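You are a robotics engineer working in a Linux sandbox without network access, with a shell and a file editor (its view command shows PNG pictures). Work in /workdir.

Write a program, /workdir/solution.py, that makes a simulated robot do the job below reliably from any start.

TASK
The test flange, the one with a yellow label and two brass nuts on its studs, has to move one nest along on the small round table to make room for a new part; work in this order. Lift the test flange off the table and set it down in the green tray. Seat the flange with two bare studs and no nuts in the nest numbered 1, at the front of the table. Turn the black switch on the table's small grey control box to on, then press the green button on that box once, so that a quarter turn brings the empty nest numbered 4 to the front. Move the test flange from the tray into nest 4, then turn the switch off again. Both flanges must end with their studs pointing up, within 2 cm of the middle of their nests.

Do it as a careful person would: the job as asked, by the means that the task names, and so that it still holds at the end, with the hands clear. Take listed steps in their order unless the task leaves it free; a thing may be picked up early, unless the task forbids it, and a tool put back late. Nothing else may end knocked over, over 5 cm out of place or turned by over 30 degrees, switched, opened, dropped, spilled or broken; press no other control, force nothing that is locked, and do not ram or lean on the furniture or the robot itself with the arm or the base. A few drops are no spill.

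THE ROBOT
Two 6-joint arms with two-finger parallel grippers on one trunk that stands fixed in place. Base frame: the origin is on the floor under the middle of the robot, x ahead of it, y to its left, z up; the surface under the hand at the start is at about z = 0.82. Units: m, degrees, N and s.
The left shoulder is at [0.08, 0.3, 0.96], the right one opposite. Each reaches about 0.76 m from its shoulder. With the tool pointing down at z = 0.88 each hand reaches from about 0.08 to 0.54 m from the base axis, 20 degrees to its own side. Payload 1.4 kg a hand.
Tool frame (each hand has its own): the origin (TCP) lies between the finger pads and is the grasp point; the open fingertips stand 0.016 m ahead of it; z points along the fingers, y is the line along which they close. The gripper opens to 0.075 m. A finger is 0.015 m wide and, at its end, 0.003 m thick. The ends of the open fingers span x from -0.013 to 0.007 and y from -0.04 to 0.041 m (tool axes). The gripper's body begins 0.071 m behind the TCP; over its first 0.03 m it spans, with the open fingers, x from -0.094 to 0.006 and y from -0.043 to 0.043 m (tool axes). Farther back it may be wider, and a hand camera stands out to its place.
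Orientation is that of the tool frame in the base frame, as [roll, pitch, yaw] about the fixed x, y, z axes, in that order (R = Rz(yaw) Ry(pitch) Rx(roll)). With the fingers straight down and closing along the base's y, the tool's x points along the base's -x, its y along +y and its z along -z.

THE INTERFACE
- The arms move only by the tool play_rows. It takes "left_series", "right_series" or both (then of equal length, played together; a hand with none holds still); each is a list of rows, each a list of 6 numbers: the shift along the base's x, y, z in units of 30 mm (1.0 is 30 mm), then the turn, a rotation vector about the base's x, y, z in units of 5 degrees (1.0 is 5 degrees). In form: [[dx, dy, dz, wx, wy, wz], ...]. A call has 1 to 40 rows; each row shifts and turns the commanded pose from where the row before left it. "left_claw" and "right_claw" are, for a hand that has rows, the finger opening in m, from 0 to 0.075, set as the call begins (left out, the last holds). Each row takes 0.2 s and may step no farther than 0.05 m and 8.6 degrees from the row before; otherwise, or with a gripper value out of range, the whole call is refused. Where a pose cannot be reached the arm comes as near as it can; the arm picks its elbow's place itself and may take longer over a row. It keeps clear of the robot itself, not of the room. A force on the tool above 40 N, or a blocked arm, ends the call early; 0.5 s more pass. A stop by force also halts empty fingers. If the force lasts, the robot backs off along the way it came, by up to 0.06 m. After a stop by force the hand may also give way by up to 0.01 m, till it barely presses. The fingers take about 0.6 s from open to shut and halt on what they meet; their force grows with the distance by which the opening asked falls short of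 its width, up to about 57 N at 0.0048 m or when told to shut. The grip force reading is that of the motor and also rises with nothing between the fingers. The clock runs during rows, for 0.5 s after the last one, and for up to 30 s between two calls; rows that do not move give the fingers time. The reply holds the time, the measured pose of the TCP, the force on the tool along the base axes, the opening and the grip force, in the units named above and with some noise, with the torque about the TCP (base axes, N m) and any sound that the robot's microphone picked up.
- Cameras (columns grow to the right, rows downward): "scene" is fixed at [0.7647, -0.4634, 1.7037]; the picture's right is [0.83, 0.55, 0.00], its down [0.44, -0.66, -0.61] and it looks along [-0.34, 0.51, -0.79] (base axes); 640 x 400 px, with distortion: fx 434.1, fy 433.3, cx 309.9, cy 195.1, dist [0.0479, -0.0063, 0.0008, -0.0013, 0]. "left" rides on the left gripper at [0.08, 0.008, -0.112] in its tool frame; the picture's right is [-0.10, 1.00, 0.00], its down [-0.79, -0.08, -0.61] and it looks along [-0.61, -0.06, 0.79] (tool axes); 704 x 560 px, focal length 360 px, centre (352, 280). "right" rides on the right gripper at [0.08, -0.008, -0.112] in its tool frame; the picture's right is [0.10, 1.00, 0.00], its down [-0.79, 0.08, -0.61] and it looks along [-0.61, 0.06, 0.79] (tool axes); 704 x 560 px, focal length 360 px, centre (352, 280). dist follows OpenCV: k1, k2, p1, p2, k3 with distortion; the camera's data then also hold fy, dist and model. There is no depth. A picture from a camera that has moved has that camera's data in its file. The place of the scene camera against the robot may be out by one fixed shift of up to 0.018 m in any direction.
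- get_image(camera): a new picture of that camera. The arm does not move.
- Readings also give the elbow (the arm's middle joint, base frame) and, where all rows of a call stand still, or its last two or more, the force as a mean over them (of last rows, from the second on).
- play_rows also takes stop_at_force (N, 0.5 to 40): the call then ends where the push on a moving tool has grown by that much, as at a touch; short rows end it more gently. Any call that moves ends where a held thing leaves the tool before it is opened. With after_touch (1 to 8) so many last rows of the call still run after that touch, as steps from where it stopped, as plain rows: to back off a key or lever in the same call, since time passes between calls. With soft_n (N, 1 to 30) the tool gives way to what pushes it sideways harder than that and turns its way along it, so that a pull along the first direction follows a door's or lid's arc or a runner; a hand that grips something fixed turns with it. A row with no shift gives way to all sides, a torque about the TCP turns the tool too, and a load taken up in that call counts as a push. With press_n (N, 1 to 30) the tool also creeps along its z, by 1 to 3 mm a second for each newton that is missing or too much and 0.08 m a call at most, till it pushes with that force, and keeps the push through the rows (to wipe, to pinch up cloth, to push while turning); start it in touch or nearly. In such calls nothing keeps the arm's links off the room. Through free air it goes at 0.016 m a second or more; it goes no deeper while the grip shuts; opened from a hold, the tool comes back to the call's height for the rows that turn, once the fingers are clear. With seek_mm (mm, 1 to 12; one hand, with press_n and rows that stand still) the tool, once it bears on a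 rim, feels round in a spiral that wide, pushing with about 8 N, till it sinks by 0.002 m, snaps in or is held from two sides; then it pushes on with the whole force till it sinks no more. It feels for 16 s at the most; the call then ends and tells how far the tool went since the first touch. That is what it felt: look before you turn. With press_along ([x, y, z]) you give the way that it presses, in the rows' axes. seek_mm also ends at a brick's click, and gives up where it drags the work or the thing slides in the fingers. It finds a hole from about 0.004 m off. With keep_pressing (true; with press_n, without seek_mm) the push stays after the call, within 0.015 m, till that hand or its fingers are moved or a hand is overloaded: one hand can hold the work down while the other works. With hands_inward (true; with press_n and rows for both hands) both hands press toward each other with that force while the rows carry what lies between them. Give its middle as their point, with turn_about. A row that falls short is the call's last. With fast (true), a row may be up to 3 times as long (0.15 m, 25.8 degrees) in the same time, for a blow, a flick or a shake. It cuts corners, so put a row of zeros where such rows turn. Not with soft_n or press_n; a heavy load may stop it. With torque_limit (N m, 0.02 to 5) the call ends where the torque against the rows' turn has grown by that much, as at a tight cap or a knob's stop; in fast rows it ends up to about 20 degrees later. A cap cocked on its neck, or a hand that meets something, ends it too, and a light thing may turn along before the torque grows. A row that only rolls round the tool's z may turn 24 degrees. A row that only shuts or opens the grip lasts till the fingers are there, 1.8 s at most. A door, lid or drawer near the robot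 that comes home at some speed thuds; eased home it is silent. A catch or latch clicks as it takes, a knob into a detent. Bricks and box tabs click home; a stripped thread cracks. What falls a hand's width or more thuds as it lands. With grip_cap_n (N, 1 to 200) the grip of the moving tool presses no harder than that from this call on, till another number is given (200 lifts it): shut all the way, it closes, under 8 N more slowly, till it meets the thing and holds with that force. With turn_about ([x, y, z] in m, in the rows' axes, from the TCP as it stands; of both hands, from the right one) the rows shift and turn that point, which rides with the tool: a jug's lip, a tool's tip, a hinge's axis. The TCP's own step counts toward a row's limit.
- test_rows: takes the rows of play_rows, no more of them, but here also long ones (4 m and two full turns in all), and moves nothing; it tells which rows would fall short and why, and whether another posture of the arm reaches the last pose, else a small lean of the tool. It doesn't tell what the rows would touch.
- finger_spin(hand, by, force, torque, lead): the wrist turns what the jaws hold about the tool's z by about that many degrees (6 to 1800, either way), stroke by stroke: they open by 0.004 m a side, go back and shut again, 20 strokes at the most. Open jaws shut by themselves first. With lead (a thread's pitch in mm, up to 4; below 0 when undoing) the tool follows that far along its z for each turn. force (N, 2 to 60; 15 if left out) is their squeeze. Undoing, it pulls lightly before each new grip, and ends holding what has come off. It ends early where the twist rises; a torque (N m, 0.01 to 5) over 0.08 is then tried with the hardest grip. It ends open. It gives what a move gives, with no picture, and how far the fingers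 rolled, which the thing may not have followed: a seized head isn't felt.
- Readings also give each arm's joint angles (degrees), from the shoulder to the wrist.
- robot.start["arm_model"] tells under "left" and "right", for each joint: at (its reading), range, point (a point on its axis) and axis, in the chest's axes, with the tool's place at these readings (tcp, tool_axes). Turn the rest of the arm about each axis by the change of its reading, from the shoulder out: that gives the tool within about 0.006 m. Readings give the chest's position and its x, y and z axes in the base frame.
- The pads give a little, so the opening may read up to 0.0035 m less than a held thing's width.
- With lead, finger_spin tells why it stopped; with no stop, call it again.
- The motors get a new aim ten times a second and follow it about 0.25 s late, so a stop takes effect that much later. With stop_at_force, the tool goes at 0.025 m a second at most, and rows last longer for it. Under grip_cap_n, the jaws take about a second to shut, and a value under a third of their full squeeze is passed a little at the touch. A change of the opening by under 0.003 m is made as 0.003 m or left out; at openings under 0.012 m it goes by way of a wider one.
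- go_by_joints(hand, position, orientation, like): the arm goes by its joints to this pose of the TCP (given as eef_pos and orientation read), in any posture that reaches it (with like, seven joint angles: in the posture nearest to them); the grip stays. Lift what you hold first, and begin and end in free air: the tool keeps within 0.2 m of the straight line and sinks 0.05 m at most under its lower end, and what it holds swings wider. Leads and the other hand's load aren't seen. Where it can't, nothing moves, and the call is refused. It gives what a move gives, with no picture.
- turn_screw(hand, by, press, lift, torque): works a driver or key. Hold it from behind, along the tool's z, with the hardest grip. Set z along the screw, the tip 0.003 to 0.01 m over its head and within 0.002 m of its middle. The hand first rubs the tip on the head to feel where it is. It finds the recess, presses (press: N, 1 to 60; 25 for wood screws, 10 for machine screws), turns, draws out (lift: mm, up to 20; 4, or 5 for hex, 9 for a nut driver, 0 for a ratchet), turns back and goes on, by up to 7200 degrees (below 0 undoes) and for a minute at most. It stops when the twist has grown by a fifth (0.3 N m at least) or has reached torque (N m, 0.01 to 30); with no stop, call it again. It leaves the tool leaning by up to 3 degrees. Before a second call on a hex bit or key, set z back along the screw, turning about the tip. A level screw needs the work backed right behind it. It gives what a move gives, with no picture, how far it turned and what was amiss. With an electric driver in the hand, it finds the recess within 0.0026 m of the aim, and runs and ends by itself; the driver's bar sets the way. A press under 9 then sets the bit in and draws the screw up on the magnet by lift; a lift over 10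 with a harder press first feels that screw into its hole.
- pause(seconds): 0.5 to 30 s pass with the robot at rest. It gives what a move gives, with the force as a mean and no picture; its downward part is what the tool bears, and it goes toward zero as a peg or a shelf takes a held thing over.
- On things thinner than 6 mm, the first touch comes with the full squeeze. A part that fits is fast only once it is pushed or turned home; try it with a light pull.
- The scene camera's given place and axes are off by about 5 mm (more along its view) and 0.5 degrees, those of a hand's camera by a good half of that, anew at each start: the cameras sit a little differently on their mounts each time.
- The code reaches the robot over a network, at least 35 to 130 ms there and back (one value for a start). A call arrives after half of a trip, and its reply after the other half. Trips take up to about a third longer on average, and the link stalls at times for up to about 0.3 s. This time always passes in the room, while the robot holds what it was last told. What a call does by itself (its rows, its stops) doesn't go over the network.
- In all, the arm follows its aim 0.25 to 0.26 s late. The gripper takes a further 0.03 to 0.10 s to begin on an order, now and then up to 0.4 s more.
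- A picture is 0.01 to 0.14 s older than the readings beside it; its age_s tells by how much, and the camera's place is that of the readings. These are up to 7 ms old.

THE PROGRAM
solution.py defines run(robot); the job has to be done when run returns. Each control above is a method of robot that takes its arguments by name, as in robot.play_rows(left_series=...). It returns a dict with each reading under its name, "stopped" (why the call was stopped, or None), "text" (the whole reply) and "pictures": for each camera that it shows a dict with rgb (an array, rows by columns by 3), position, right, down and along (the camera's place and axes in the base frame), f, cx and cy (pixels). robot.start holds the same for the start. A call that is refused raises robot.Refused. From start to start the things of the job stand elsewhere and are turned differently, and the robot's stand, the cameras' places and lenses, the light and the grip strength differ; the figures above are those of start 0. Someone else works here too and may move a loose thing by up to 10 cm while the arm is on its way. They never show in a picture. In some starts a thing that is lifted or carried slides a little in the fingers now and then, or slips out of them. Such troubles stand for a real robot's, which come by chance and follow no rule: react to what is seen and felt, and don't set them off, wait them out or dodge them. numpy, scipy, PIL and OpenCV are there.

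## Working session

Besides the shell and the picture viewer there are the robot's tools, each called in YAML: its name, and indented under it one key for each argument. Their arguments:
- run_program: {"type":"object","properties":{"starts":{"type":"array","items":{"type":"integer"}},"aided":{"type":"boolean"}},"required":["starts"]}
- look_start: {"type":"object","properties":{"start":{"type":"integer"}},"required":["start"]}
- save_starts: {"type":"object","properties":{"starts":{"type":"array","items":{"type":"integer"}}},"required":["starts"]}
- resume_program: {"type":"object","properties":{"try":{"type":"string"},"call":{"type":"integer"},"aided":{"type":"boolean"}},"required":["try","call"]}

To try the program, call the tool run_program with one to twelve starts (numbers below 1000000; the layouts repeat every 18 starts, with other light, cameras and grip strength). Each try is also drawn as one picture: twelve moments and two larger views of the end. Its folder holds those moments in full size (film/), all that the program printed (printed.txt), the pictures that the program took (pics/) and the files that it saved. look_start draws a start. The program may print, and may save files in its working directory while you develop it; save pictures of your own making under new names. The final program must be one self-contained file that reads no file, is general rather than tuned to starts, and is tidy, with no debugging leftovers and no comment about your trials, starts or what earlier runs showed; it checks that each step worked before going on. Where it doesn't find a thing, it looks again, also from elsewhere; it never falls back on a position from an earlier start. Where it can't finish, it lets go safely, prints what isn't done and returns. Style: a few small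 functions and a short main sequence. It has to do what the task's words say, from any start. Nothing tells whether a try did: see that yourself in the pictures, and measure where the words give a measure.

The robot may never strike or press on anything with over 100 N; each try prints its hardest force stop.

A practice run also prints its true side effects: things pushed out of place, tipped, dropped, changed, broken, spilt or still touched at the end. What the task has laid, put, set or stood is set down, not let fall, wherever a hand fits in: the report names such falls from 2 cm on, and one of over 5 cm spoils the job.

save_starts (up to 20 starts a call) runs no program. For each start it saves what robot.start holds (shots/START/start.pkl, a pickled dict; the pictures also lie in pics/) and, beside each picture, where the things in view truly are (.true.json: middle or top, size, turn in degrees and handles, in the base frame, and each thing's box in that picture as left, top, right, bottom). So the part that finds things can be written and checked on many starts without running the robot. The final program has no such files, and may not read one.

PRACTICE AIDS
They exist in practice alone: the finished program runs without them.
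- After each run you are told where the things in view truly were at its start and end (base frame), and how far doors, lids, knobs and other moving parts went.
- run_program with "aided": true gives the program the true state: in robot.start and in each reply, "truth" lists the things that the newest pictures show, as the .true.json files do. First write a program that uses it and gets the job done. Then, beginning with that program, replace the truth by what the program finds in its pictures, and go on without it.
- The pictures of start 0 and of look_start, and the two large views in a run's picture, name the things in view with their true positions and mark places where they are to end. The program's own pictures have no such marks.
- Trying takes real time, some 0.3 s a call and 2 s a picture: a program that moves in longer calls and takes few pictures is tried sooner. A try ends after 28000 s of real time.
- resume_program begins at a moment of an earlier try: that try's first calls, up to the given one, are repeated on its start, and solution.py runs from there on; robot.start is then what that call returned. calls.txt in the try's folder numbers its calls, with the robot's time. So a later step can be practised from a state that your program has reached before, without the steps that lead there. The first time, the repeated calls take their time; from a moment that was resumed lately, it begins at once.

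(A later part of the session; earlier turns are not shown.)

run_program:
  starts: [72,73,70,56]
  aided: true

```text
start 72: the program ran to its end; ended at 590 s after 329 calls; force stops 0; side effects: none; picture: runs/016_start72/film.png
truly, at the start (base frame, m): studded test flange middle [0.583, -0.026, 0.905], turned -90.0 degrees; green tray top [0.403, 0.234, 0.823], turned -134.0 degrees; bare studded flange middle [0.391, -0.163, 0.837], turned -90.0 degrees; round table nest one top [0.587, -0.025, 0.888], turned -90.0 degrees; round table power switch middle [0.531, -0.248, 0.872], turned to 0.0 degrees (shut 0.0, open 90.0); round table index button middle [0.531, -0.309, 0.865], slid to -0.0 (shut 0.0, open 0.004); round table nest four top [0.715, 0.103, 0.888], turned -180.0 degrees; green tray middle [0.403, 0.234, 0.84], turned -134.0 degrees; stud middle [0.588, -0.43, 0.831], turned 175.0 degrees; stud middle [0.611, -0.425, 0.84], turned -87.0 degrees; stud middle [0.603, -0.43, 0.831], turned -5.0 degrees; stud middle [0.599, -0.439, 0.841], turned 88.0 degrees; steel cup middle [0.61, -0.43, 0.845], turned -90.0 degrees; stud middle [0.617, -0.43, 0.831], turned 175.0 degrees; stud middle [0.632, -0.43, 0.831], turned -5.0 degrees; brass nut middle [0.583, -0.072, 0.898], turned -90.0 degrees
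truly, at the end (base frame, m): studded test flange middle [0.586, -0.023, 0.905], turned -92.0 degrees; green tray top [0.397, 0.239, 0.823], turned -136.0 degrees; bare studded flange middle [0.714, -0.156, 0.905], turned -179.0 degrees; round table nest one top [0.714, -0.153, 0.888], turned 0.0 degrees; round table power switch middle [0.531, -0.248, 0.872], turned to 0.1 degrees (shut 0.0, open 90.0); round table index button middle [0.531, -0.309, 0.865], slid to -0.0 (shut 0.0, open 0.004); round table nest four top [0.587, -0.024, 0.888], turned -90.0 degrees; green tray middle [0.397, 0.239, 0.84], turned -136.0 degrees; stud middle [0.588, -0.43, 0.831], turned 175.0 degrees; stud middle [0.611, -0.425, 0.84], turned -87.0 degrees; stud middle [0.599, -0.439, 0.841], turned 88.0 degrees; stud middle [0.603, -0.43, 0.831], turned -5.0 degrees; steel cup middle [0.61, -0.43, 0.845], turned -90.0 degrees; stud middle [0.617, -0.43, 0.831], turned 175.0 degrees; stud middle [0.632, -0.43, 0.831], turned -5.0 degrees; brass nut middle [0.584, -0.069, 0.898], turned -92.0 degrees
truly, parts that move: round table power switch turns from 0 (shut) to 90 (open) degrees: 0 at the start, 0 to 90 on the way, 0.1 at the end; round table index button slides from 0 (shut) to 4 (open) mm: -0 at the start, -0 to 4 on the way, -0 at the end; small round table turns from 0 (shut) to 360 (open) degrees: 0 at the start, 0 to 89.7 on the way, 89.7 at the end
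NOTE dropped #31 off=8
NOTE dropped #51 off=136
NOTE dropped #91 off=3
NOTE put_right #98 bare [475.3 -68.5 848.1] yaw -68.5 tilt 137.1
NOTE   -> #120 [ 385.  -135.8  820.4] yaw 41.8 tilt 1.6
NOTE dropped #132 off=15
NOTE #225 t=401 move<lift<pick_up stopped in row 5 (left hand): the held thing left the tool; the comman
NOTE #238 t=419 move<lift<pick_up stopped in row 9 (left hand): the held thing left the tool; the comman
NOTE dropped #258 off=8
NOTE dropped #277 off=41

start 73: the program ran to its end; ended at 920 s after 378 calls; force stops 0; side effects: none; picture: runs/016_start73/film.png
truly, at the start (base frame, m): studded test flange middle [0.688, 0.03, 0.905], turned -90.0 degrees; green tray top [0.456, 0.172, 0.823], turned 40.0 degrees; bare studded flange middle [0.465, -0.113, 0.837], turned -90.0 degrees; round table nest one top [0.687, 0.025, 0.888], turned -90.0 degrees; round table power switch middle [0.631, -0.198, 0.872], turned to 0.0 degrees (shut 0.0, open 90.0); round table index button middle [0.631, -0.259, 0.865], slid to -0.0 (shut 0.0, open 0.004); round table nest four top [0.815, 0.153, 0.888], turned 180.0 degrees; green tray middle [0.456, 0.172, 0.84], turned 40.0 degrees; stud middle [0.688, -0.38, 0.831], turned 175.0 degrees; stud middle [0.703, -0.38, 0.831], turned -5.0 degrees; stud middle [0.699, -0.389, 0.841], turned 88.0 degrees; stud middle [0.711, -0.375, 0.84], turned -87.0 degrees; steel cup middle [0.71, -0.38, 0.845], turned -90.0 degrees; stud middle [0.717, -0.38, 0.831], turned 175.0 degrees; brass nut middle [0.688, 0.076, 0.898], turned -90.0 degrees; stud middle [0.755, -0.466, 0.827], turned 120.0 degrees
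truly, at the end (base frame, m): studded test flange middle [0.688, 0.024, 0.905], turned 88.0 degrees; green tray top [0.447, 0.175, 0.823], turned 41.0 degrees; bare studded flange middle [0.817, -0.105, 0.905], turned 2.0 degrees; round table nest one top [0.814, -0.103, 0.888], turned 0.0 degrees; round table power switch middle [0.631, -0.198, 0.872], turned to 0.0 degrees (shut 0.0, open 90.0); round table index button middle [0.631, -0.259, 0.865], slid to -0.0 (shut 0.0, open 0.004); round table nest four top [0.687, 0.026, 0.888], turned -90.0 degrees; green tray middle [0.447, 0.175, 0.84], turned 41.0 degrees; stud middle [0.688, -0.38, 0.831], turned 175.0 degrees; stud middle [0.699, -0.389, 0.841], turned 88.0 degrees; stud middle [0.711, -0.375, 0.84], turned -87.0 degrees; stud middle [0.703, -0.38, 0.831], turned -5.0 degrees; steel cup middle [0.71, -0.38, 0.845], turned -90.0 degrees; stud middle [0.717, -0.38, 0.831], turned 175.0 degrees
truly, parts that move: round table power switch turns from 0 (shut) to 90 (open) degrees: 0 at the start, 0 to 90 on the way, 0 at the end; round table index button slides from 0 (shut) to 4 (open) mm: -0 at the start, -0 to 4 on the way, -0 at the end; small round table turns from 0 (shut) to 360 (open) degrees: -0 at the start, -0 to 89.7 on the way, 89.7 at the end; scale power button slides from 0 (shut) to 4 (open) mm: -0 at the start, -0 to -0 on the way, -0 at the end
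NOTE dropped #22 off=92
NOTE put_right #29 test [620.   97.2 855.8] yaw -96.8 tilt 100.6
NOTE   -> #44 [611.8  91.8 849.7] yaw 17.7 tilt 137.1
NOTE put_right #44 test [611.8  91.8 849.7] yaw 17.7 tilt 137.1
NOTE   -> #65 [431.7 140.  848.2] yaw -20.2 tilt 138.0
NOTE put_right #65 test [431.7 140.  848.2] yaw -20.2 tilt 138.0
NOTE   -> #83 [426.6 149.7 822.9] yaw 170.6 tilt 1.1
NOTE dropped #95 off=192
NOTE dropped #137 off=146
NOTE dropped #156 off=17
NOTE dropped #225 off=-20
NOTE put_right #238 test [562.9  73.5 848.6] yaw -99.7 tilt 137.5
NOTE   -> #270 [518.1 -18.  820.2] yaw 17.1 tilt 1.0
NOTE dropped #282 off=2
NOTE put_right #300 test [573.5  40.1 848.2] yaw -114.6 tilt 138.1
NOTE   -> #333 [527.2  -6.9 820.2] yaw 12.1 tilt 1.0

start 70: the program ran to its end; ended at 151 s after 48 calls; force stops 0; side effects: studded flange tipped; studded flange was dropped, not set down; picture: runs/016_start70/film.png
truly, at the start (base frame, m): studded test flange middle [0.59, 0.023, 0.905], turned -90.0 degrees; green tray top [0.334, 0.158, 0.823], turned 19.0 degrees; bare studded flange middle [0.421, -0.11, 0.837], turned -90.0 degrees; round table nest one top [0.587, 0.025, 0.888], turned -90.0 degrees; round table power switch middle [0.531, -0.198, 0.872], turned to 0.0 degrees (shut 0.0, open 90.0); round table index button middle [0.531, -0.259, 0.865], slid to -0.0 (shut 0.0, open 0.004); round table nest four top [0.715, 0.153, 0.888], turned 180.0 degrees; green tray middle [0.334, 0.158, 0.84], turned 19.0 degrees; stud middle [0.588, -0.38, 0.831], turned 175.0 degrees; stud middle [0.611, -0.375, 0.84], turned -87.0 degrees; stud middle [0.603, -0.38, 0.831], turned -5.0 degrees; stud middle [0.599, -0.389, 0.841], turned 88.0 degrees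; steel cup middle [0.61, -0.38, 0.845], turned -90.0 degrees; stud middle [0.617, -0.38, 0.831], turned 175.0 degrees; brass nut middle [0.59, 0.069, 0.898], turned -90.0 degrees; stud middle [0.655, -0.466, 0.827], turned 120.0 degrees
truly, at the end (base frame, m): studded test flange middle [0.397, 0.012, 0.836], turned -82.0 degrees; green tray top [0.352, 0.161, 0.823], turned 10.0 degrees; bare studded flange middle [0.421, -0.11, 0.837], turned -90.0 degrees; round table nest one top [0.587, 0.025, 0.888], turned -90.0 degrees; round table power switch middle [0.531, -0.198, 0.872], turned to 0.0 degrees (shut 0.0, open 90.0); round table index button middle [0.531, -0.259, 0.865], slid to -0.0 (shut 0.0, open 0.004); round table nest four top [0.715, 0.153, 0.888], turned 180.0 degrees; green tray middle [0.352, 0.161, 0.84], turned 10.0 degrees; stud middle [0.588, -0.38, 0.831], turned 175.0 degrees; stud middle [0.599, -0.389, 0.841], turned 88.0 degrees; stud middle [0.611, -0.375, 0.84], turned -87.0 degrees; brass nut middle [0.386, 0.057, 0.841], turned -82.0 degrees; stud middle [0.603, -0.38, 0.831], turned -5.0 degrees; steel cup middle [0.61, -0.38, 0.845], turned -90.0 degrees; stud middle [0.617, -0.38, 0.831], turned 175.0 degrees; brass nut middle [0.398, -0.034, 0.841], turned -82.0 degrees
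truly, parts that move: round table power switch turns from 0 (shut) to 90 (open) degrees: 0 at the start, 0 to 0 on the way, 0 at the end; round table index button slides from 0 (shut) to 4 (open) mm: -0 at the start, -0 to -0 on the way, -0 at the end; small round table turns from 0 (shut) to 360 (open) degrees: -0 at the start, -0 to -0 on the way, -0 at the end
NOTE dropped #23 off=-7
NOTE put_right #30 test [376.5   5.8 846.9] yaw 99.6 tilt 138.8
NOTE   -> #44 [374.8   4.9 847.8] yaw 96.8 tilt 136.0
NOTE put_right #44 test [374.8   4.9 847.8] yaw 96.8 tilt 136.0
Stopped: the test flange lies where no hand can take it. Not done: test flange into the tray, bare flange into nest 1, switch on, quarter turn, test flange into nest 4, switch off, last check of both flanges.

start 56: the program ran to its end; ended at 1546 s after 456 calls; force stops 0; side effects: studded flange tipped; studded flange was dropped, not set down; picture: runs/016_start56/film.png
truly, at the start (base frame, m): studded test flange middle [0.663, -0.012, 0.905], turned -90.0 degrees; green tray top [0.426, 0.214, 0.823], turned -141.0 degrees; bare studded flange middle [0.462, -0.095, 0.837], turned -90.0 degrees; round table nest one top [0.637, 0.025, 0.888], turned -90.0 degrees; round table power switch middle [0.581, -0.198, 0.872], turned to 0.0 degrees (shut 0.0, open 90.0); round table index button middle [0.581, -0.259, 0.865], slid to -0.0 (shut 0.0, open 0.004); round table nest four top [0.765, 0.153, 0.888], turned 180.0 degrees; green tray middle [0.426, 0.214, 0.84], turned -141.0 degrees; stud middle [0.649, -0.389, 0.841], turned 88.0 degrees; steel cup middle [0.66, -0.38, 0.845], turned -90.0 degrees; stud middle [0.705, -0.466, 0.827], turned 120.0 degrees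; brass nut middle [0.663, -0.058, 0.898], turned -90.0 degrees; stud middle [0.691, -0.528, 0.827], turned -25.0 degrees; brass nut middle [0.663, 0.034, 0.898], turned -90.0 degrees; scale power button middle [0.786, -0.372, 0.861], slid to -0.0 (shut 0.0, open 0.004); scale tare button middle [0.786, -0.418, 0.861], slid to -0.0 (shut 0.0, open 0.004)
truly, at the end (base frame, m): studded test flange middle [0.545, 0.027, 0.836], turned -99.0 degrees; green tray top [0.426, 0.214, 0.823], turned -141.0 degrees; bare studded flange middle [0.763, -0.103, 0.905], turned 5.0 degrees; round table nest one top [0.764, -0.103, 0.888], turned 0.0 degrees; round table power switch middle [0.581, -0.198, 0.872], turned to 90.0 degrees (shut 0.0, open 90.0); round table index button middle [0.581, -0.259, 0.865], slid to -0.0 (shut 0.0, open 0.004); round table nest four top [0.637, 0.026, 0.888], turned -90.0 degrees; green tray middle [0.426, 0.214, 0.84], turned -141.0 degrees; stud middle [0.649, -0.389, 0.841], turned 88.0 degrees; steel cup middle [0.66, -0.38, 0.845], turned -90.0 degrees; brass nut middle [0.556, 0.072, 0.841], turned -99.0 degrees; brass nut middle [0.542, -0.019, 0.841], turned -99.0 degrees; stud middle [0.705, -0.466, 0.827], turned 120.0 degrees; stud middle [0.691, -0.528, 0.827], turned -25.0 degrees
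truly, parts that move: round table power switch turns from 0 (shut) to 90 (open) degrees: 0 at the start, 0 to 90 on the way, 90 at the end; round table index button slides from 0 (shut) to 4 (open) mm: -0 at the start, -0 to 4 on the way, -0 at the end; scale power button slides from 0 (shut) to 4 (open) mm: -0 at the start, -0 to -0 on the way, -0 at the end; scale tare button slides from 0 (shut) to 4 (open) mm: -0 at the start, -0 to -0 on the way, -0 at the end; small round table turns from 0 (shut) to 360 (open) degrees: -0 at the start, -0 to 89.7 on the way, 89.7 at the end
NOTE dropped #25 off=9
NOTE dropped #44 off=127
NOTE #60 t=120 move<lift<pick_up stopped in row 7 (left hand): the held thing left the tool; the comman
NOTE #77 t=164 move<lift<pick_up stopped in row 7 (left hand): the held thing left the tool; the comman
NOTE dropped #120 off=21
NOTE put_right #138 bare [ 409.4 -131.8  848.2] yaw -145.5 tilt 137.6
NOTE   -> #158 [408.4 -83.6 820.6] yaw -5.5 tilt 0.5
NOTE dropped #173 off=13
NOTE put_right #214 bare [575.3 -45.2 848.6] yaw -69.0 tilt 61.1
NOTE   -> #278 [544.2 -49.2 848.7] yaw -89.8 tilt 137.1
NOTE put_right #278 bare [544.2 -49.2 848.7] yaw -89.8 tilt 137.1
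NOTE   -> #308 [405.5 -72.6 819.8] yaw 164.7 tilt 0.4
NOTE dropped #371 off=2
NOTE put_right #381 test [551.4  20.2 848.4] yaw 100.5 tilt 138.5
Stopped: the test flange is not to be seen. Not done: test flange into nest 4, switch off, last check of both flanges.
```

```bash
cd /workdir/runs; cut -c1-230 016_start70/log.txt | grep -v "errors" | sed -n 30,120p
```

```text
#19 l t=39 move<lift<pick_up to=[578  67 966] h=-21 l=33 err=[-0.5 -0.5  4.3] [-0.3 -0.6 -0. ] op=8.5   
  TRUE stud [536  50 945] yaw -94.0 tilt 0
#20 l t=41 move<carry<set_in_tray to=[530  93 965] h=-25 l=34 err=[ 1.4 -1.3 -2. ] [0.2 0.  0.4] op=8.5   
  TRUE stud [398  11 836] yaw -79.0 tilt 138
#21 l t=42 carry<set_in_tray<transfer to=[530  93 965] h=-25 l=34 err=[ 1.8 -2.7 -5.1] [-0.5  0.1 -0. ] op=39.4   
#22 l t=44 fingers<carry<set_in_tray to=[530  93 965] h=-25 l=34 err=[ 4.3 -3.9 -0.8] [-0.8 -0.7 -0. ] op=0.0   
#23 go_by_joints recover<carry<set_in_tray None
NOTE dropped #23 off=-7
#24 l t=47 fingers<let_go<transfer to=[535  90 979] h=-25 l=35 err=[-0.6 -0.   0.4] [-0.  -0.1 -0.1] op=40.0   
#25 l t=48 move<let_go<transfer to=[ 535   90 1049] h=-25 l=35 err=[-0.7 -0.4  2.3] [-0.2 -0.5 -0.1] op=40.0   
#27 picture left look_for<transfer<transfer
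     table_model@27 span=12 [706.9  22.6 887.5] yaw 0.2 tilt 0.4 n=1 moved=[-0. -0. -0.] q=[0.73] shown=0.92
     test@27 span=15 [517.   25.7 887.9] yaw 81.4 tilt 3.9 n=1 moved=[-14. -16.  -0.] q=[0.13 0.08 0.08] shown=0.61
     test@27 span=42 [ 507.2 -110.8  819.8] yaw 0.9 tilt 1.1 n=300 moved= q=[0.15 0.14 0.13] shown=0.61
     test@27 span=42 [579.   21.1 887.4] yaw 23.0 tilt 1.3 n=195 moved= q=[0.22 0.2  0.19] shown=1.00
     test@27 span=42 [742.1 260.3 848.6] yaw -0.4 tilt 135.9 n=506 moved= q=[0.21 0.23 0.35] shown=0.80
     test@27 span=42 [ 635.1 -179.4  916.5] yaw 36.1 tilt 139.3 n=256 moved= q=[0.37 0.37 0.32] shown=1.00
#28 l t=61 move<travel<views to=[ 426  100 1000] h=-29 l=10 err=[ 1.8  2.1 -4.6] [-0.   0.5  0.1] op=75.1   
#30 picture left views<find<find_again
     test@30 span=42 [385.3   6.2 819.5] yaw 88.5 tilt 2.0 n=300 moved= q=[0.22 0.28 0.27] shown=0.96
     test@30 span=42 [579.   20.8 887.5] yaw 118.4 tilt 1.1 n=195 moved= q=[0.19 0.19 0.18] shown=1.00
     test@30 span=42 [376.5   5.8 846.9] yaw 99.6 tilt 138.8 n=469 moved= q=[0.61 0.59 0.53] shown=0.92
     test@30 span=42 [529.5  46.  917. ] yaw 83.3 tilt 138.4 n=242 moved= q=[0.22 0.25 0.22] shown=1.00
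     test@30 span=42 [373.5  10.6 855.3] yaw 107.3 tilt 137.3 n=1074 moved= q=[0.49 0.48 0.45] shown=0.89
NOTE put_right #30 test [376.5   5.8 846.9] yaw 99.6 tilt 138.8
#31 l t=79 move<travel<views to=[ 289   88 1000] h=-43 l=10 err=[-0.2 -0.5 -1.5] [0.2 0.6 0.1] op=75.1   
#33 picture left views<find<find_again
     test@33 span=42 [391.6   0.5 819.6] yaw 107.0 tilt 1.6 n=375 moved= q=[0.32 0.29 0.26] shown=0.88
     test@33 span=42 [514.2 138.3 887.4] yaw 37.9 tilt 3.1 n=45 moved= q=[0.18 0.18 0.24] shown=0.87
     test@33 span=42 [377.2   3.9 848.5] yaw 99.5 tilt 136.7 n=567 moved= q=[0.72 0.68 0.67] shown=0.90
     test@33 span=42 [542.8 109.4 916.3] yaw 95.7 tilt 138.2 n=53 moved= q=[0.36 0.39 0.28] shown=0.41
     test@33 span=42 [373.3   7.4 853.4] yaw 103.6 tilt 134.8 n=1083 moved= q=[0.59 0.55 0.52] shown=0.89
#34 l t=95 move<travel<park to=[ 330  330 1020] h=-0 l=25 err=[ 0.5  0.4 -2.1] [0.  0.6 0. ] op=75.1   
#35 r t=99 move<travel<put_right to=[348  40 884] h=10 l=33 err=[2.6 0.6 3.6] [0.6 0.2 0.1] op=61.9   
#36 r t=101 move<put_right<put_right to=[370  43 851] h=10 l=33 err=[-0.8  1.1  4.3] [ 0.4 -0.3 -0.2] op=61.9   
#37 r t=102 settle<put_right<put_right to=[370  43 851] h=10 l=33 err=[0.5 1.2 1.4] [ 0.1 -0.2  0.4] op=61.9   
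#38 r t=108 fingers<shut_on<put_right to=[370  43 851] h=10 l=33 err=[2.7 2.1 1.7] [ 0.2 -0.5  0.4] op=45.4   
#39 r t=110 fingers<put_right<put_right to=[370  43 851] h=10 l=33 err=[2.5 2.1 1.5] [ 0.2 -0.4  0.4] op=62.3   
#40 r t=112 move<put_right<put_right to=[348  40 944] h=10 l=33 err=[  0.9  -0.5 -10. ] [-1.   1.   0.1] op=62.3   
#41 r t=116 move<travel<park to=[ 330 -330 1020] h=-0 l=25 err=[ 0.7 -0.9 -1.5] [-0.3 -0.3 -0.2] op=75.1   
#42 l t=119 move<travel<views to=[ 289   86 1000] h=-43 l=10 err=[-0.6  1.6  0.1] [-0.2 -0.6  0.3] op=75.1   
#44 picture left views<find<find_again
     test@44 span=42 [384.6   4.6 820.5] yaw 96.3 tilt 1.3 n=375 moved= q=[0.29 0.25 0.24] shown=0.89
     test@44 span=42 [510.1 141.7 887.5] yaw 39.6 tilt 2.6 n=45 moved= q=[0.19 0.2  0.19] shown=0.98
     test@44 span=42 [374.8   4.9 847.8] yaw 96.8 tilt 136.0 n=564 moved= q=[0.64 0.63 0.63] shown=0.90
     test@44 span=42 [540.6 112.1 915.8] yaw 85.4 tilt 138.8 n=54 moved= q=[0.37 0.37 0.36] shown=0.47
     test@44 span=42 [372.1   7.8 851.4] yaw 97.3 tilt 126.9 n=1083 moved= q=[0.56 0.55 0.51] shown=0.91
NOTE   -> #44 [374.8   4.9 847.8] yaw 96.8 tilt 136.0
NOTE put_right #44 test [374.8   4.9 847.8] yaw 96.8 tilt 136.0
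#45 l t=134 move<travel<views to=[ 287   87 1000] h=-43 l=10 err=[ 1.5 -0.6  0.6] [-0.3 -0.7  0.4] op=75.1   
#47 picture left views<find<find_again
     test@47 span=42 [397.2 -15.4 820.7] yaw 146.7 tilt 0.3 n=375 moved= q=[0.27 0.26 0.25] shown=0.95
     test@47 span=42 [495.1 136.2 887.1] yaw 39.3 tilt 4.5 n=45 moved= q=[0.2  0.2  0.16] shown=0.91
     test@47 span=42 [375.5   3.9 846.8] yaw 98.7 tilt 136.9 n=568 moved= q=[0.68 0.64 0.64] shown=0.90
     test@47 span=42 [541.1 112.3 915.7] yaw 85.5 tilt 138.7 n=53 moved= q=[0.35 0.33 0.21] shown=0.47
     test@47 span=42 [372.2   8.2 851.6] yaw 97.2 tilt 126.7 n=1082 moved= q=[0.56 0.55 0.5 ] shown=0.90
Stopped: the test flange lies where no hand can take it. Not done: test flange into the tray, bare flange into nest 1, switch on, quarter turn, test flange into nest 4, switch off, last check of both flanges.
#48 l t=150 move<travel<park to=[ 330  330 1020] h=-0 l=25 err=[-0.5 -0.5 -0.5] [ 0.3  0.4 -0. ] op=75.1   
```

```bash
cd /workdir/runs; cut -c1-200 016_start56/log.txt | grep -v "errors" | awk '/NOTE dropped #371/{p=1} p' | head -120
```

```text
NOTE dropped #371 off=2
#372 l t=1043 fingers<let_go<transfer to=[580 121 984] h=-26 l=46 err=[ 0.1  1.2 -1.5] [0.1 0.2 0.1] op=40.0   
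#373 l t=1044 move<let_go<transfer to=[ 580  121 1054] h=-26 l=46 err=[-1.8  1.   3.3] [-0.1 -0.6  0. ] op=40.0   
#375 picture left look_for<transfer<transfer
     table_model@375 span=12 [757.6  22.6 888. ] yaw -0.5 tilt 0.1 n=1 moved=[-1.  1. -0.] q=[0.7] shown=0.90
     test@375 span=15 [578.3  66.1 889. ] yaw 88.2 tilt 0.5 n=1 moved=[-4. -8.  1.] q=[0.27 0.27 0.16] shown=0.22
     test@375 span=42 [ 569.1 -130.8  820.6] yaw 46.9 tilt 1.1 n=300 moved= q=[0.26 0.2  0.21] shown=0.26
     test@375 span=42 [628.   25.5 888. ] yaw 22.5 tilt 5.7 n=195 moved= q=[0.31 0.24 0.19] shown=0.84
     test@375 span=42 [807.2 275.4 849.2] yaw 20.8 tilt 137.3 n=491 moved= q=[0.35 0.28 0.22] shown=0.46
     test@375 span=42 [ 604.8 -147.6  916.7] yaw 36.7 tilt 138.1 n=245 moved= q=[0.31 0.27 0.25] shown=0.93
#376 l t=1055 move<travel<views to=[ 472  121 1000] h=-23 l=16 err=[-0.1  2.4  4.5] [-0.5 -0.7 -0.2] op=75.0   
#378 picture left views<find<find_again
     test@378 span=42 [563.8   8.8 820. ] yaw 92.4 tilt 0.9 n=300 moved= q=[0.25 0.24 0.24] shown=0.91
     test@378 span=42 [761.5 281.  888.5] yaw 60.7 tilt 4.7 n=195 moved= q=[0.33 0.33 0.37] shown=0.97
     test@378 span=42 [548.6  18.8 847.2] yaw 95.3 tilt 138.5 n=464 moved= q=[0.45 0.45 0.43] shown=0.85
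     test@378 span=42 [722.5 272.  917.2] yaw 154.1 tilt 135.2 n=244 moved= q=[0.37 0.36 0.37] shown=0.92
     test@378 span=42 [541.2  24.4 858.2] yaw 96.1 tilt 136.3 n=1089 moved= q=[0.49 0.48 0.45] shown=0.80
     test@378 span=42 [538.9  59.4 924.1] yaw -115.9 tilt 127.9 n=1094 moved= q=[0.31 0.23 0.24] shown=0.77
#379 l t=1074 move<travel<views to=[ 465   50 1000] h=12 l=26 err=[-0.5  1.6  3.4] [-0.6 -0.4 -0.1] op=75.0   
#381 picture left views<find<find_again
     test@381 span=42 [562.2  21.8 820.7] yaw 106.8 tilt 2.7 n=300 moved= q=[0.26 0.25 0.22] shown=1.00
     test@381 span=42 [752.2  23.9 887.4] yaw -1.8 tilt 8.8 n=195 moved= q=[0.25 0.19 0.2 ] shown=0.91
     test@381 span=42 [551.4  20.2 848.4] yaw 100.5 tilt 138.5 n=443 moved= q=[0.57 0.56 0.45] shown=0.89
     test@381 span=42 [592.2  56.8 916.5] yaw 110.7 tilt 138.8 n=252 moved= q=[0.23 0.22 0.17] shown=1.00
     test@381 span=42 [540.5  23.9 858. ] yaw -84.7 tilt 128.9 n=1103 moved= q=[0.59 0.58 0.51] shown=0.88
     test@381 span=42 [503.6  46.1 932.9] yaw 0.5 tilt 42.4 n=1105 moved= q=[0.32 0.3  0.25] shown=1.00
NOTE put_right #381 test [551.4  20.2 848.4] yaw 100.5 tilt 138.5
#382 l t=1095 move<travel<views to=[ 447   80 1000] h=-30 l=16 err=[-0.7 -1.1 -2.1] [0.2 0.1 0.1] op=75.0   
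#384 picture left views<find<find_again
     test@384 span=42 [571.9   7.7 819.7] yaw 95.7 tilt 1.9 n=315 moved= q=[0.24 0.24 0.22] shown=1.00
     test@384 span=42 [517.3  38.4 888. ] yaw 104.9 tilt 0.8 n=165 moved= q=[0.24 0.23 0.21] shown=1.00
     test@384 span=42 [551.8  21.6 848.2] yaw 96.0 tilt 138.4 n=477 moved= q=[0.45 0.37 0.35] shown=0.88
     test@384 span=42 [509.2  45.5 915.3] yaw 120.7 tilt 137.5 n=206 moved= q=[0.21 0.29 0.29] shown=1.00
     test@384 span=42 [543.8  26.7 858.8] yaw 94.0 tilt 136.5 n=1088 moved= q=[0.54 0.5  0.51] shown=0.86
     test@384 span=42 [523.2  31.  918.2] yaw 50.8 tilt 46.7 n=1107 moved= q=[0.25 0.25 0.22] shown=1.00
#385 l t=1116 move<travel<views to=[ 432    9 1000] h=5 l=26 err=[0.1 1.2 3.5] [-0.7 -0.3 -0.4] op=75.0   
#387 picture left views<find<find_again
     test@387 span=42 [564.   20.7 820. ] yaw 109.2 tilt 1.4 n=315 moved= q=[0.29 0.24 0.18] shown=1.00
     test@387 span=42 [632.5  22.9 888.1] yaw 71.0 tilt 1.2 n=165 moved= q=[0.26 0.25 0.23] shown=1.00
     test@387 span=42 [553.3  20.6 847.9] yaw 106.1 tilt 138.5 n=454 moved= q=[0.61 0.56 0.55] shown=0.89
     test@387 span=42 [ 614.  -208.   916.9] yaw 48.0 tilt 138.0 n=221 moved= q=[0.4  0.32 0.28] shown=0.93
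     test@387 span=42 [541.9  23.5 856.3] yaw -92.0 tilt 111.9 n=1101 moved= q=[0.7  0.64 0.5 ] shown=0.87
     test@387 span=42 [505.6  25.5 923.6] yaw 35.8 tilt 38.5 n=1122 moved= q=[0.41 0.3  0.29] shown=1.00
#388 l t=1135 move<travel<put_right to=[517  -2 902] h=-2 l=41 err=[ 3.1 -1.6  9.8] [-0.4 -0.7  0.3] op=61.9   
#389 l t=1136 settle<put_right<put_right to=[517  -2 902] h=-2 l=41 err=[-2.3  1.6 -3. ] [ 0.2  0.5 -0.1] op=61.9   
#390 l t=1137 move<put_right<put_right to=[540 -13 872] h=-2 l=41 err=[-3.7 -0.6  1.9] [0.1 0.1 0.1] op=61.9   
#391 l t=1138 settle<put_right<put_right to=[540 -13 872] h=-2 l=41 err=[-1.5 -1.6  1.5] [ 0.1  0.2 -0. ] op=61.9   
  TRUE stud [542  20 860] yaw -89.0 tilt 59
#392 l t=1144 fingers<shut_on<put_right to=[540 -13 872] h=-2 l=41 err=[-1.2 -1.1  2. ] [-0.1  0.4 -0.1] op=37.0   
  TRUE stud [545  27 836] yaw -99.0 tilt 138
#393 l t=1147 move<lift<turn_over to=[ 529  -13 1020] h=-2 l=41 err=[ 5.4 -4.8 20.1] [-2.  -3.2  0.1] op=0.0   
#394 l t=1150 move<turn_over<put_right to=[ 429   -7 1020] h=-40 l=45 err=[10.1 -3.3 12.1] [-1.2 -2.3  0.6] op=0.0   
REFUSED go_by_joints it found no way there; nothing moved
#396 l t=1155 move<turn_over<put_right to=[ 302   -7 1027] h=-144 l=13 err=[0. 0. 0.] [0. 0. 0.] op=0.0 EARLY  ['left hand out of reach, approached as far as the arm can: row 22 (row 22: joint 4 at it
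#397 l t=1156 fingers<put_right<put_right to=[ 302   -7 1027] h=-144 l=13 err=[ 1.7  0.1 -1. ] [ 0.1 -0.2 -0.2] op=61.3   
REFUSED go_by_joints it found no way there; nothing moved
#399 l t=1157 move<put_right<put_right to=[ 304   -7 1027] h=-145 l=13 err=[0. 0. 0.] [0. 0. 0.] op=61.3 EARLY  ['left hand out of reach, approached as far as the arm can: row 1 (row 1: joint 4 at its
#400 l t=1163 move<travel<park to=[ 330  330 1020] h=-0 l=25 err=[-3.1 -0.1 -0.9] [-0.3  0.5 -0.7] op=75.0   
#401 r t=1166 move<travel<views to=[ 249  -91 1000] h=48 l=10 err=[2.6 4.6 0.4] [ 0.1 -0.7 -0.6] op=75.0   
#403 picture right views<find<find_again
     test@403 span=42 [371.6 104.5 820.4] yaw -0.4 tilt 0.2 n=375 moved= q=[0.21 0.21 0.19] shown=1.00
     test@403 span=42 [361.2  88.6 848.2] yaw -177.0 tilt 138.5 n=569 moved= q=[0.24 0.24 0.23] shown=1.00
#404 r t=1174 move<travel<views to=[ 315 -121 1000] h=83 l=10 err=[ 1.9  2.7 -0.1] [ 0.1 -0.7 -0.6] op=75.0   
#406 picture right views<find<find_again
     test@406 span=42 [533.4  18.3 820. ] yaw 69.7 tilt 3.6 n=375 moved= q=[0.26 0.25 0.25] shown=1.00
     test@406 span=42 [363.3 168.4 847.8] yaw 156.9 tilt 138.1 n=568 moved= q=[0.26 0.24 0.21] shown=1.00
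#407 r t=1183 move<travel<views to=[ 212  -28 1000] h=13 l=10 err=[1.9 2.7 1.8] [-0.2 -0.1 -0.1] op=75.0   
#409 picture right views<find<find_again
     test@409 span=42 [531.3  19.2 819.9] yaw 81.7 tilt 2.0 n=375 moved= q=[0.36 0.33 0.29] shown=1.00
     test@409 span=42 [528.   38.6 848.5] yaw 83.6 tilt 137.9 n=569 moved= q=[0.24 0.2  0.21] shown=1.00
#410 r t=1191 move<travel<views to=[ 302  -31 1000] h=48 l=10 err=[2.2 2.5 1.3] [-0.2 -0.7 -0.4] op=75.0   
#412 picture right views<find<find_again
     test@412 span=42 [373.4 102.8 820.4] yaw 8.0 tilt 1.8 n=375 moved= q=[0.2  0.19 0.19] shown=1.00
     test@412 span=42 [331.2  91.9 848.1] yaw -59.5 tilt 128.2 n=619 moved= q=[0.44 0.27 0.26] shown=0.97
#413 r t=1199 move<travel<park to=[ 330 -330 1020] h=-0 l=25 err=[ 0.8  5.5 -0.5] [-0.3  0.6 -0.4] op=75.0   
#414 picture scene views<find<find_again
     test@414 span=42 [208.3   6.  819.5] yaw 70.9 tilt 1.0 n=375 moved= q=[0.21 0.19 0.18] shown=1.00
     test@414 span=42 [203.  105.3 847.8] yaw -46.5 tilt 137.9 n=458 moved= q=[0.35 0.34 0.34] shown=1.00
#415 l t=1206 move<travel<views to=[ 249   88 1000] h=-48 l=10 err=[ 2.4  6.7 -1. ] [ 0.1 -0.1  0.3] op=75.0   
#417 picture left views<find<find_again
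     test@417 span=42 [187.2 -28.1 821. ] yaw 57.0 tilt 2.1 n=375 moved= q=[0.2  0.2  0.19] shown=1.00
     test@417 span=42 [494.7 136.1 848.1] yaw -152.9 tilt 136.7 n=562 moved= q=[0.3  0.29 0.28] shown=1.00
#418 l t=1212 move<travel<views to=[ 212   26 1000] h=-13 l=10 err=[1.3 4.  1.5] [-0.6 -0.  -0.2] op=75.0   
#420 picture left views<find<find_again
     test@420 span=42 [532.6   8.9 820.5] yaw 118.4 tilt 3.5 n=375 moved= q=[0.26 0.23 0.26] shown=0.97
     test@420 span=42 [287.3 143.  848.1] yaw -56.3 tilt 132.3 n=570 moved= q=[0.25 0.25 0.21] shown=1.00
#421 l t=1220 move<travel<views to=[ 315  118 1000] h=-83 l=10 err=[-1.3  3.1  1.8] [-0.1 -0.4  0.1] op=75.0   
#423 picture left views<find<find_again
     test@423 span=42 [541.7  37.7 820.7] yaw 81.0 tilt 2.5 n=375 moved= q=[0.28 0.27 0.25] shown=1.00
     test@423 span=42 [421.5 101.3 848.3] yaw -127.3 tilt 140.0 n=570 moved= q=[0.24 0.23 0.22] shown=1.00
#424 l t=1228 move<travel<views to=[ 303   28 1000] h=-48 l=10 err=[-0.7  2.8  2.9] [-0.6 -0.2  0. ] op=75.0   
#426 picture left views<find<find_again
     test@426 span=42 [530.7  19.2 820.5] yaw 71.7 tilt 1.5 n=375 moved= q=[0.33 0.21 0.27] shown=0.67
     test@426 span=42 [445.5 113.7 848.1] yaw -137.9 tilt 130.0 n=621 moved= q=[0.28 0.24 0.23] shown=1.00
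#427 l t=1237 move<travel<park to=[ 330  330 1020] h=-0 l=25 err=[-0.1  4.6  1.2] [-0.2  0.4  0.2] op=75.0   
#428 picture scene views<find<find_again
     test@428 span=42 [210.    1.9 819.5] yaw 72.5 tilt 0.9 n=375 moved= q=[0.18 0.18 0.18] shown=1.00
     test@428 span=42 [203.2  87.  848.7] yaw -36.5 tilt 137.6 n=458 moved= q=[0.39 0.37 0.36] shown=1.00
#429 r t=1244 move<travel<views to=[ 249  -91 1000] h=48 l=10 err=[ 3.   3.7 -1.2] [-0.3 -0.5 -0.2] op=75.0   
#431 picture right views<find<find_again
     test@431 span=42 [412.7  74.8 877.9] yaw -49.6 tilt 77.2 n=9844 moved= q=[0.49 0.43 0.4 ] shown=0.99
#432 r t=1277 move<travel<views to=[ 315 -121 1000] h=83 l=10 err=[0.5 3.1 1.6] [-0.2 -0.6 -0.3] op=75.0   
#434 picture right views<find<find_again
     test@434 span=42 [303.5 115.5 845.9] yaw 139.9 tilt 49.8 n=9893 moved= q=[0.47 0.43 0.25] shown=1.00
#435 r t=1312 move<travel<views to=[ 212  -28 1000] h=13 l=10 err=[0.4 2.5 0.9] [-0.2  0.2  0. ] op=75.0   
#437 picture right views<find<find_again
     test@437 span=42 [214.5  12.3 857.3] yaw 101.4 tilt 110.1 n=9842 moved= q=[0.4  0.39 0.26] shown=1.00
#438 r t=1345 move<travel<views to=[ 302  -31 1000] h=48 l=10 err=[1.8 2.8 4. ] [ 0.1 -0.6 -0.5] op=75.0   
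#440 picture right views<find<find_again
     test@440 span=42 [454.5 111.6 869.6] yaw 23.5 tilt 78.1 n=9732 moved= q=[0.58 0.45 0.47] shown=1.00
#441 r t=1379 move<travel<park to=[ 330 -330 1020] h=-0 l=25 err=[ 1.6  4.2 -0. ] [-0.4  0.6 -0.3] op=75.0   
#442 picture scene views<find<find_again
     test@442 span=42 [249.2  94.2 836.1] yaw 90.8 tilt 27.9 n=9768 moved= q=[0.26 0.25 0.22] shown=1.00
#443 l t=1412 move<travel<views to=[ 249   88 1000] h=-48 l=10 err=[0.5 4.9 0.4] [ 0.  -0.2  0.3] op=75.0   
#445 picture left views<find<find_again
     test@445 span=42 [219.7 -29.7 855.4] yaw 86.3 tilt 96.5 n=9817 moved= q=[0.46 0.42 0.34] shown=1.00
#446 l t=1445 move<travel<views to=[ 212   26 1000] h=-13 l=10 err=[ 0.3  6.1 -0.5] [-0.5  0.1  0. ] op=75.0   
#448 picture left views<find<find_again
     test@448 span=42 [294.  130.1 846.4] yaw 111.7 tilt 52.8 n=9810 moved= q=[0.57 0.44 0.45] shown=0.90
#449 l t=1479 move<travel<views to=[ 315  118 1000] h=-83 l=10 err=[-1.3  4.7  0.6] [ 0.1 -0.3  0.3] op=75.0   
```

```bash
cd /workdir/runs; for d in 0{09,10,11,12,13,14,15,16}_*; do [ -f $d/log.txt ] || continue; n=$(grep -c "^#.*<lift<\|^#.* lift<" $d/log.txt); echo "$d lifts=$n $(grep "^NOTE.*left the tool" $d/log.txt | sed -E 's/NOTE (#[0-9]+) t=[0-9]+ ([^ ]+) stopped in row ([0-9]+) \((.).*/\1:\2:r\3\4/' | tr '\n' ' ')"; done; cut -c1-220 016_start72/log.txt | grep -v "errors\|span=" | awk '/^#21[5-9]/{p=1} p' | head -45
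```

```text
009_start1 lifts=0 
009_start10 lifts=0 
009_start11 lifts=0 
009_start13 lifts=0 
009_start14 lifts=0 
009_start15 lifts=0 
009_start16 lifts=0 
009_start2 lifts=0 
009_start4 lifts=0 #115:move<pick_up<transfer:r9l 
009_start6 lifts=0 
009_start7 lifts=0 
009_start9 lifts=0 
010_start18 lifts=0 
010_start19 lifts=0 
010_start20 lifts=0 
010_start21 lifts=0 #111:move<pick_up<<module>:r8r 
010_start22 lifts=0 
010_start23 lifts=0 
010_start24 lifts=0 
010_start25 lifts=0 
010_start26 lifts=0 
010_start27 lifts=0 
010_start28 lifts=0 
010_start30 lifts=0 
012_start46 lifts=0 
013_start54 lifts=12 
013_start55 lifts=1 
013_start56 lifts=14 #19:move<lift<pick_up:r6l #290:move<lift<turn_over:r7r 
013_start57 lifts=1 
014_start58 lifts=3 
014_start59 lifts=3 
014_start60 lifts=5 #40:move<lift<pick_up:r10r 
014_start61 lifts=3 
014_start62 lifts=3 
014_start63 lifts=3 
014_start64 lifts=3 
014_start65 lifts=3 
014_start66 lifts=5 #19:move<travel<carry:r5l 
014_start67 lifts=3 
014_start68 lifts=3 
014_start69 lifts=3 
015_start55 lifts=15 #191:move<lift<pick_up:r10r #209:move<lift<pick_up:r8r #226:move<lift<pick_up:r10r 
015_start57 lifts=13 #318:move<lift<pick_up:r9l 
015_start70 lifts=11 #55:move<lift<pick_up:r7l 
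015_start71 lifts=5 
015_start72 lifts=5 
015_start73 lifts=17 #20:move<carry<set_in_tray:r4l #142:move<lift<pick_up:r7l #464:move<lift<pick_up:r6l 
016_start56 lifts=12 #60:move<lift<pick_up:r7l #77:move<lift<pick_up:r7l 
016_start70 lifts=1 
016_start72 lifts=13 #225:move<lift<pick_up:r5l #238:move<lift<pick_up:r9l 
016_start73 lifts=13 
#216 picture left has_turned<index_table<<module>
     ring [0.85 1.  ]
#217 r t=389 move<travel<park to=[ 330 -330 1020] h=-0 l=25 err=[ 1.6 -0.4  0.6] [-0.  -0.4  0. ] op=75.0   
#218 l t=392 move<travel<pick_up to=[378 295 919] h=-32 l=40 err=[1.6 3.3 2.7] [ 0.2 -0.3  0.4] op=39.9   
#220 picture left look_for<pick_up<transfer
#221 l t=396 move<travel<pick_up to=[394 285 898] h=-32 l=40 err=[1.2 2.5 3.7] [-0.1 -0.7 -0.4] op=39.9   
#222 l t=397 move<descend<pick_up to=[394 285 864] h=-32 l=40 err=[2.1 2.4 4.3] [-0.1 -0.8 -0.4] op=39.9   
#223 l t=398 settle<descend<pick_up to=[394 285 858] h=-32 l=40 err=[-1.1 -0.3 -0.5] [-0.1  0.4  0.2] op=39.9   
#224 l t=399 fingers<shut_on<take_stud to=[394 285 858] h=-32 l=40 err=[-1.3  0.2 -1. ] [-0.   0.5  0.3] op=8.4   
NOTE #225 t=401 move<lift<pick_up stopped in row 5 (left hand): the held thing left the tool; the comman
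  TRUE stud [376 238 841] yaw -100.0 tilt 0
#226 go_by_joints recover<move<lift None
#226 l t=402 move<lift<pick_up to=[399 285 923] h=-32 l=41 err=[-1.6 -0.2 -6.1] [-0.1  0.8 -0.1] op=0.0 EARLY  
#227 l t=403 fingers<let_go<transfer to=[399 285 923] h=-32 l=41 err=[-1.9 -0.1 -5.4] [-0.1  0.9 -0. ] op=39.9   
#228 l t=405 move<let_go<transfer to=[399 285 993] h=-32 l=41 err=[-1.7  0.5 -6.8] [-0.1  1.  -0. ] op=39.9   
#230 picture left look_for<transfer<transfer
#231 l t=409 move<travel<pick_up to=[371 296 922] h=-32 l=40 err=[ 0.1  3.8 -0.4] [0.1 0.2 0.2] op=39.9   
#233 picture left look_for<pick_up<transfer
#234 l t=413 move<travel<pick_up to=[389 285 898] h=-32 l=39 err=[-0.9  1.1  2.2] [ 0.1 -0.3 -0.2] op=39.9   
#235 l t=414 move<descend<pick_up to=[389 285 864] h=-32 l=39 err=[1.8 0.5 5.2] [ 0.1 -0.4 -0.3] op=39.9   
#236 l t=415 settle<descend<pick_up to=[389 285 858] h=-32 l=39 err=[ 0.3 -0.7 -0.2] [-0.  -0.4  0.1] op=39.9   
#237 l t=416 fingers<shut_on<take_stud to=[389 285 858] h=-32 l=39 err=[ 0.3 -0.2 -0.6] [ 0.1 -0.4  0.1] op=8.4   
NOTE #238 t=419 move<lift<pick_up stopped in row 9 (left hand): the held thing left the tool; the comman
  TRUE stud [373 274 841] yaw -111.0 tilt 0
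#239 go_by_joints recover<move<lift None
#239 l t=419 move<lift<pick_up to=[395 285 974] h=-32 l=40 err=[-1.  -0.1 -5.7] [-0.1  0.7  0. ] op=0.0 EARLY  
#240 l t=421 fingers<let_go<transfer to=[395 285 974] h=-32 l=40 err=[-1.4  0.2 -4.7] [-0.1  0.8  0.1] op=39.9   
#241 l t=422 move<let_go<transfer to=[ 395  285 1044] h=-32 l=40 err=[-2.1  0.6 -2.9] [-0.1  0.4  0.1] op=39.9   
#243 picture left look_for<transfer<transfer
#244 l t=432 move<travel<views to=[ 268  261 1000] h=-11 l=10 err=[3.2 1.  0. ] [-0.4 -0.3 -0.2] op=75.0   
#246 picture left views<find<find_again
#247 l t=443 move<travel<pick_up to=[381 332 921] h=-47 l=39 err=[1.8 1.1 2.9] [ 0.5 -0.5 -0.1] op=39.9   
#249 picture left look_for<pick_up<transfer
#250 l t=446 move<travel<pick_up to=[395 322 897] h=-46 l=40 err=[0.4 2.5 3.3] [ 0.2 -0.4 -0.2] op=39.9   
#251 l t=447 move<descend<pick_up to=[395 322 863] h=-46 l=40 err=[3.  2.4 5.3] [ 0.2 -0.6 -0.2] op=39.9   
#252 l t=448 settle<descend<pick_up to=[395 322 857] h=-46 l=40 err=[-0.4 -0.   0.3] [-0.3 -0.1  0.2] op=39.9   
#253 l t=450 fingers<shut_on<take_stud to=[395 322 857] h=-46 l=40 err=[-0.7 -1.  -1. ] [-0.1  0.   0.2] op=8.4   
  TRUE stud [372 274 937] yaw -112.0 tilt 1
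#254 l t=452 move<lift<pick_up to=[395 322 960] h=-46 l=40 err=[-0.2 -1.4 -5.9] [-0.4  0.9 -0.2] op=8.4   
  TRUE stud [530  51 945] yaw -97.0 tilt 0
#255 l t=455 move<carry<seat_in_nest to=[540  97 960] h=-30 l=40 err=[-0.7 -0.   2.1] [-0.2  0.1 -0.2] op=8.4   
  TRUE stud [404  21 842] yaw -102.0 tilt 1
#256 l t=456 carry<seat_in_nest<transfer to=[540  97 960] h=-30 l=40 err=[ 2.9 -1.3  4.6] [-0.6 -1.  -0.2] op=40.5   
  TRUE stud [404  21 837] yaw -103.0 tilt 0
#257 l t=457 fingers<carry<seat_in_nest to=[540  97 960] h=-30 l=40 err=[ 4.4 -1.9  5.5] [-0.9 -1.4 -0.1] op=0.0   
```

```bash
cd /workdir/dev; grep -n "TRUE stud" ../runs/016_start56/log.txt | tail -6; cat vf.py | head -60
```

```text
645:  TRUE stud [429 209 936] yaw -92.0 tilt 1
647:  TRUE stud [582  79 944] yaw -90.0 tilt 1
649:  TRUE stud [542  30 859] yaw -91.0 tilt 61
651:  TRUE stud [542  27 859] yaw -91.0 tilt 60
702:  TRUE stud [542  20 860] yaw -89.0 tilt 59
704:  TRUE stud [545  27 836] yaw -99.0 tilt 138
# usage: vf.py run "idx list" cols scale [nocrop] -> overlays of the best fit of each flange search
exec(open('/workdir/dev/clean.py').read()); exec(open('/workdir/dev/devlib.py').read())
MODELS=dict(test=partial(flange_model,nuts=True),bare=partial(flange_model,nuts=False),table_model=table_model,tray_model=tray_model,box_model=box_model)
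def load(run): return pickle.load(open(f'/workdir/runs/{run}/log.pkl','rb'))
def pic_of(L,idx,shape):
    P=L[idx][2]['pictures']; return next(p for p in P.values() if p['rgb'].shape==shape)
def view_of(L,f):
    _,idx,name,T,free,guess,span,fits,shape=f
    v=View(pic_of(L,idx,shape),T); v.free=np.unpackbits(free)[:shape[0]*shape[1]].reshape(shape[:2]); return v
if __name__=='__main__':
    L,F=load(sys.argv[1]); idx=eval(sys.argv[2]); cols=int(sys.argv[3]); sc=float(sys.argv[4]); mode=sys.argv[5] if len(sys.argv)>5 else ''
    ims=[]
    for i in idx:
        fs=[f for f in F if f[0]=='fit' and f[1]==i]
        fl=[f for f in fs if f[2] in('test','bare')] or fs
        f=fl[0]; v=view_of(L,f); flip=f[8][0]>400
        im=draw(v,[(MODELS[f[2]],f[7][0][0])],scale=sc,crop='full' not in mode,flip=flip,margin=40)
        cv2.putText(im,f"{i} {f[2]} {f[7][0][1]:.2f}",(5,18),0,0.6,(0,255,255),2); ims.append(im)
    sheet(ims,cols,'/workdir/v/a.png')
```

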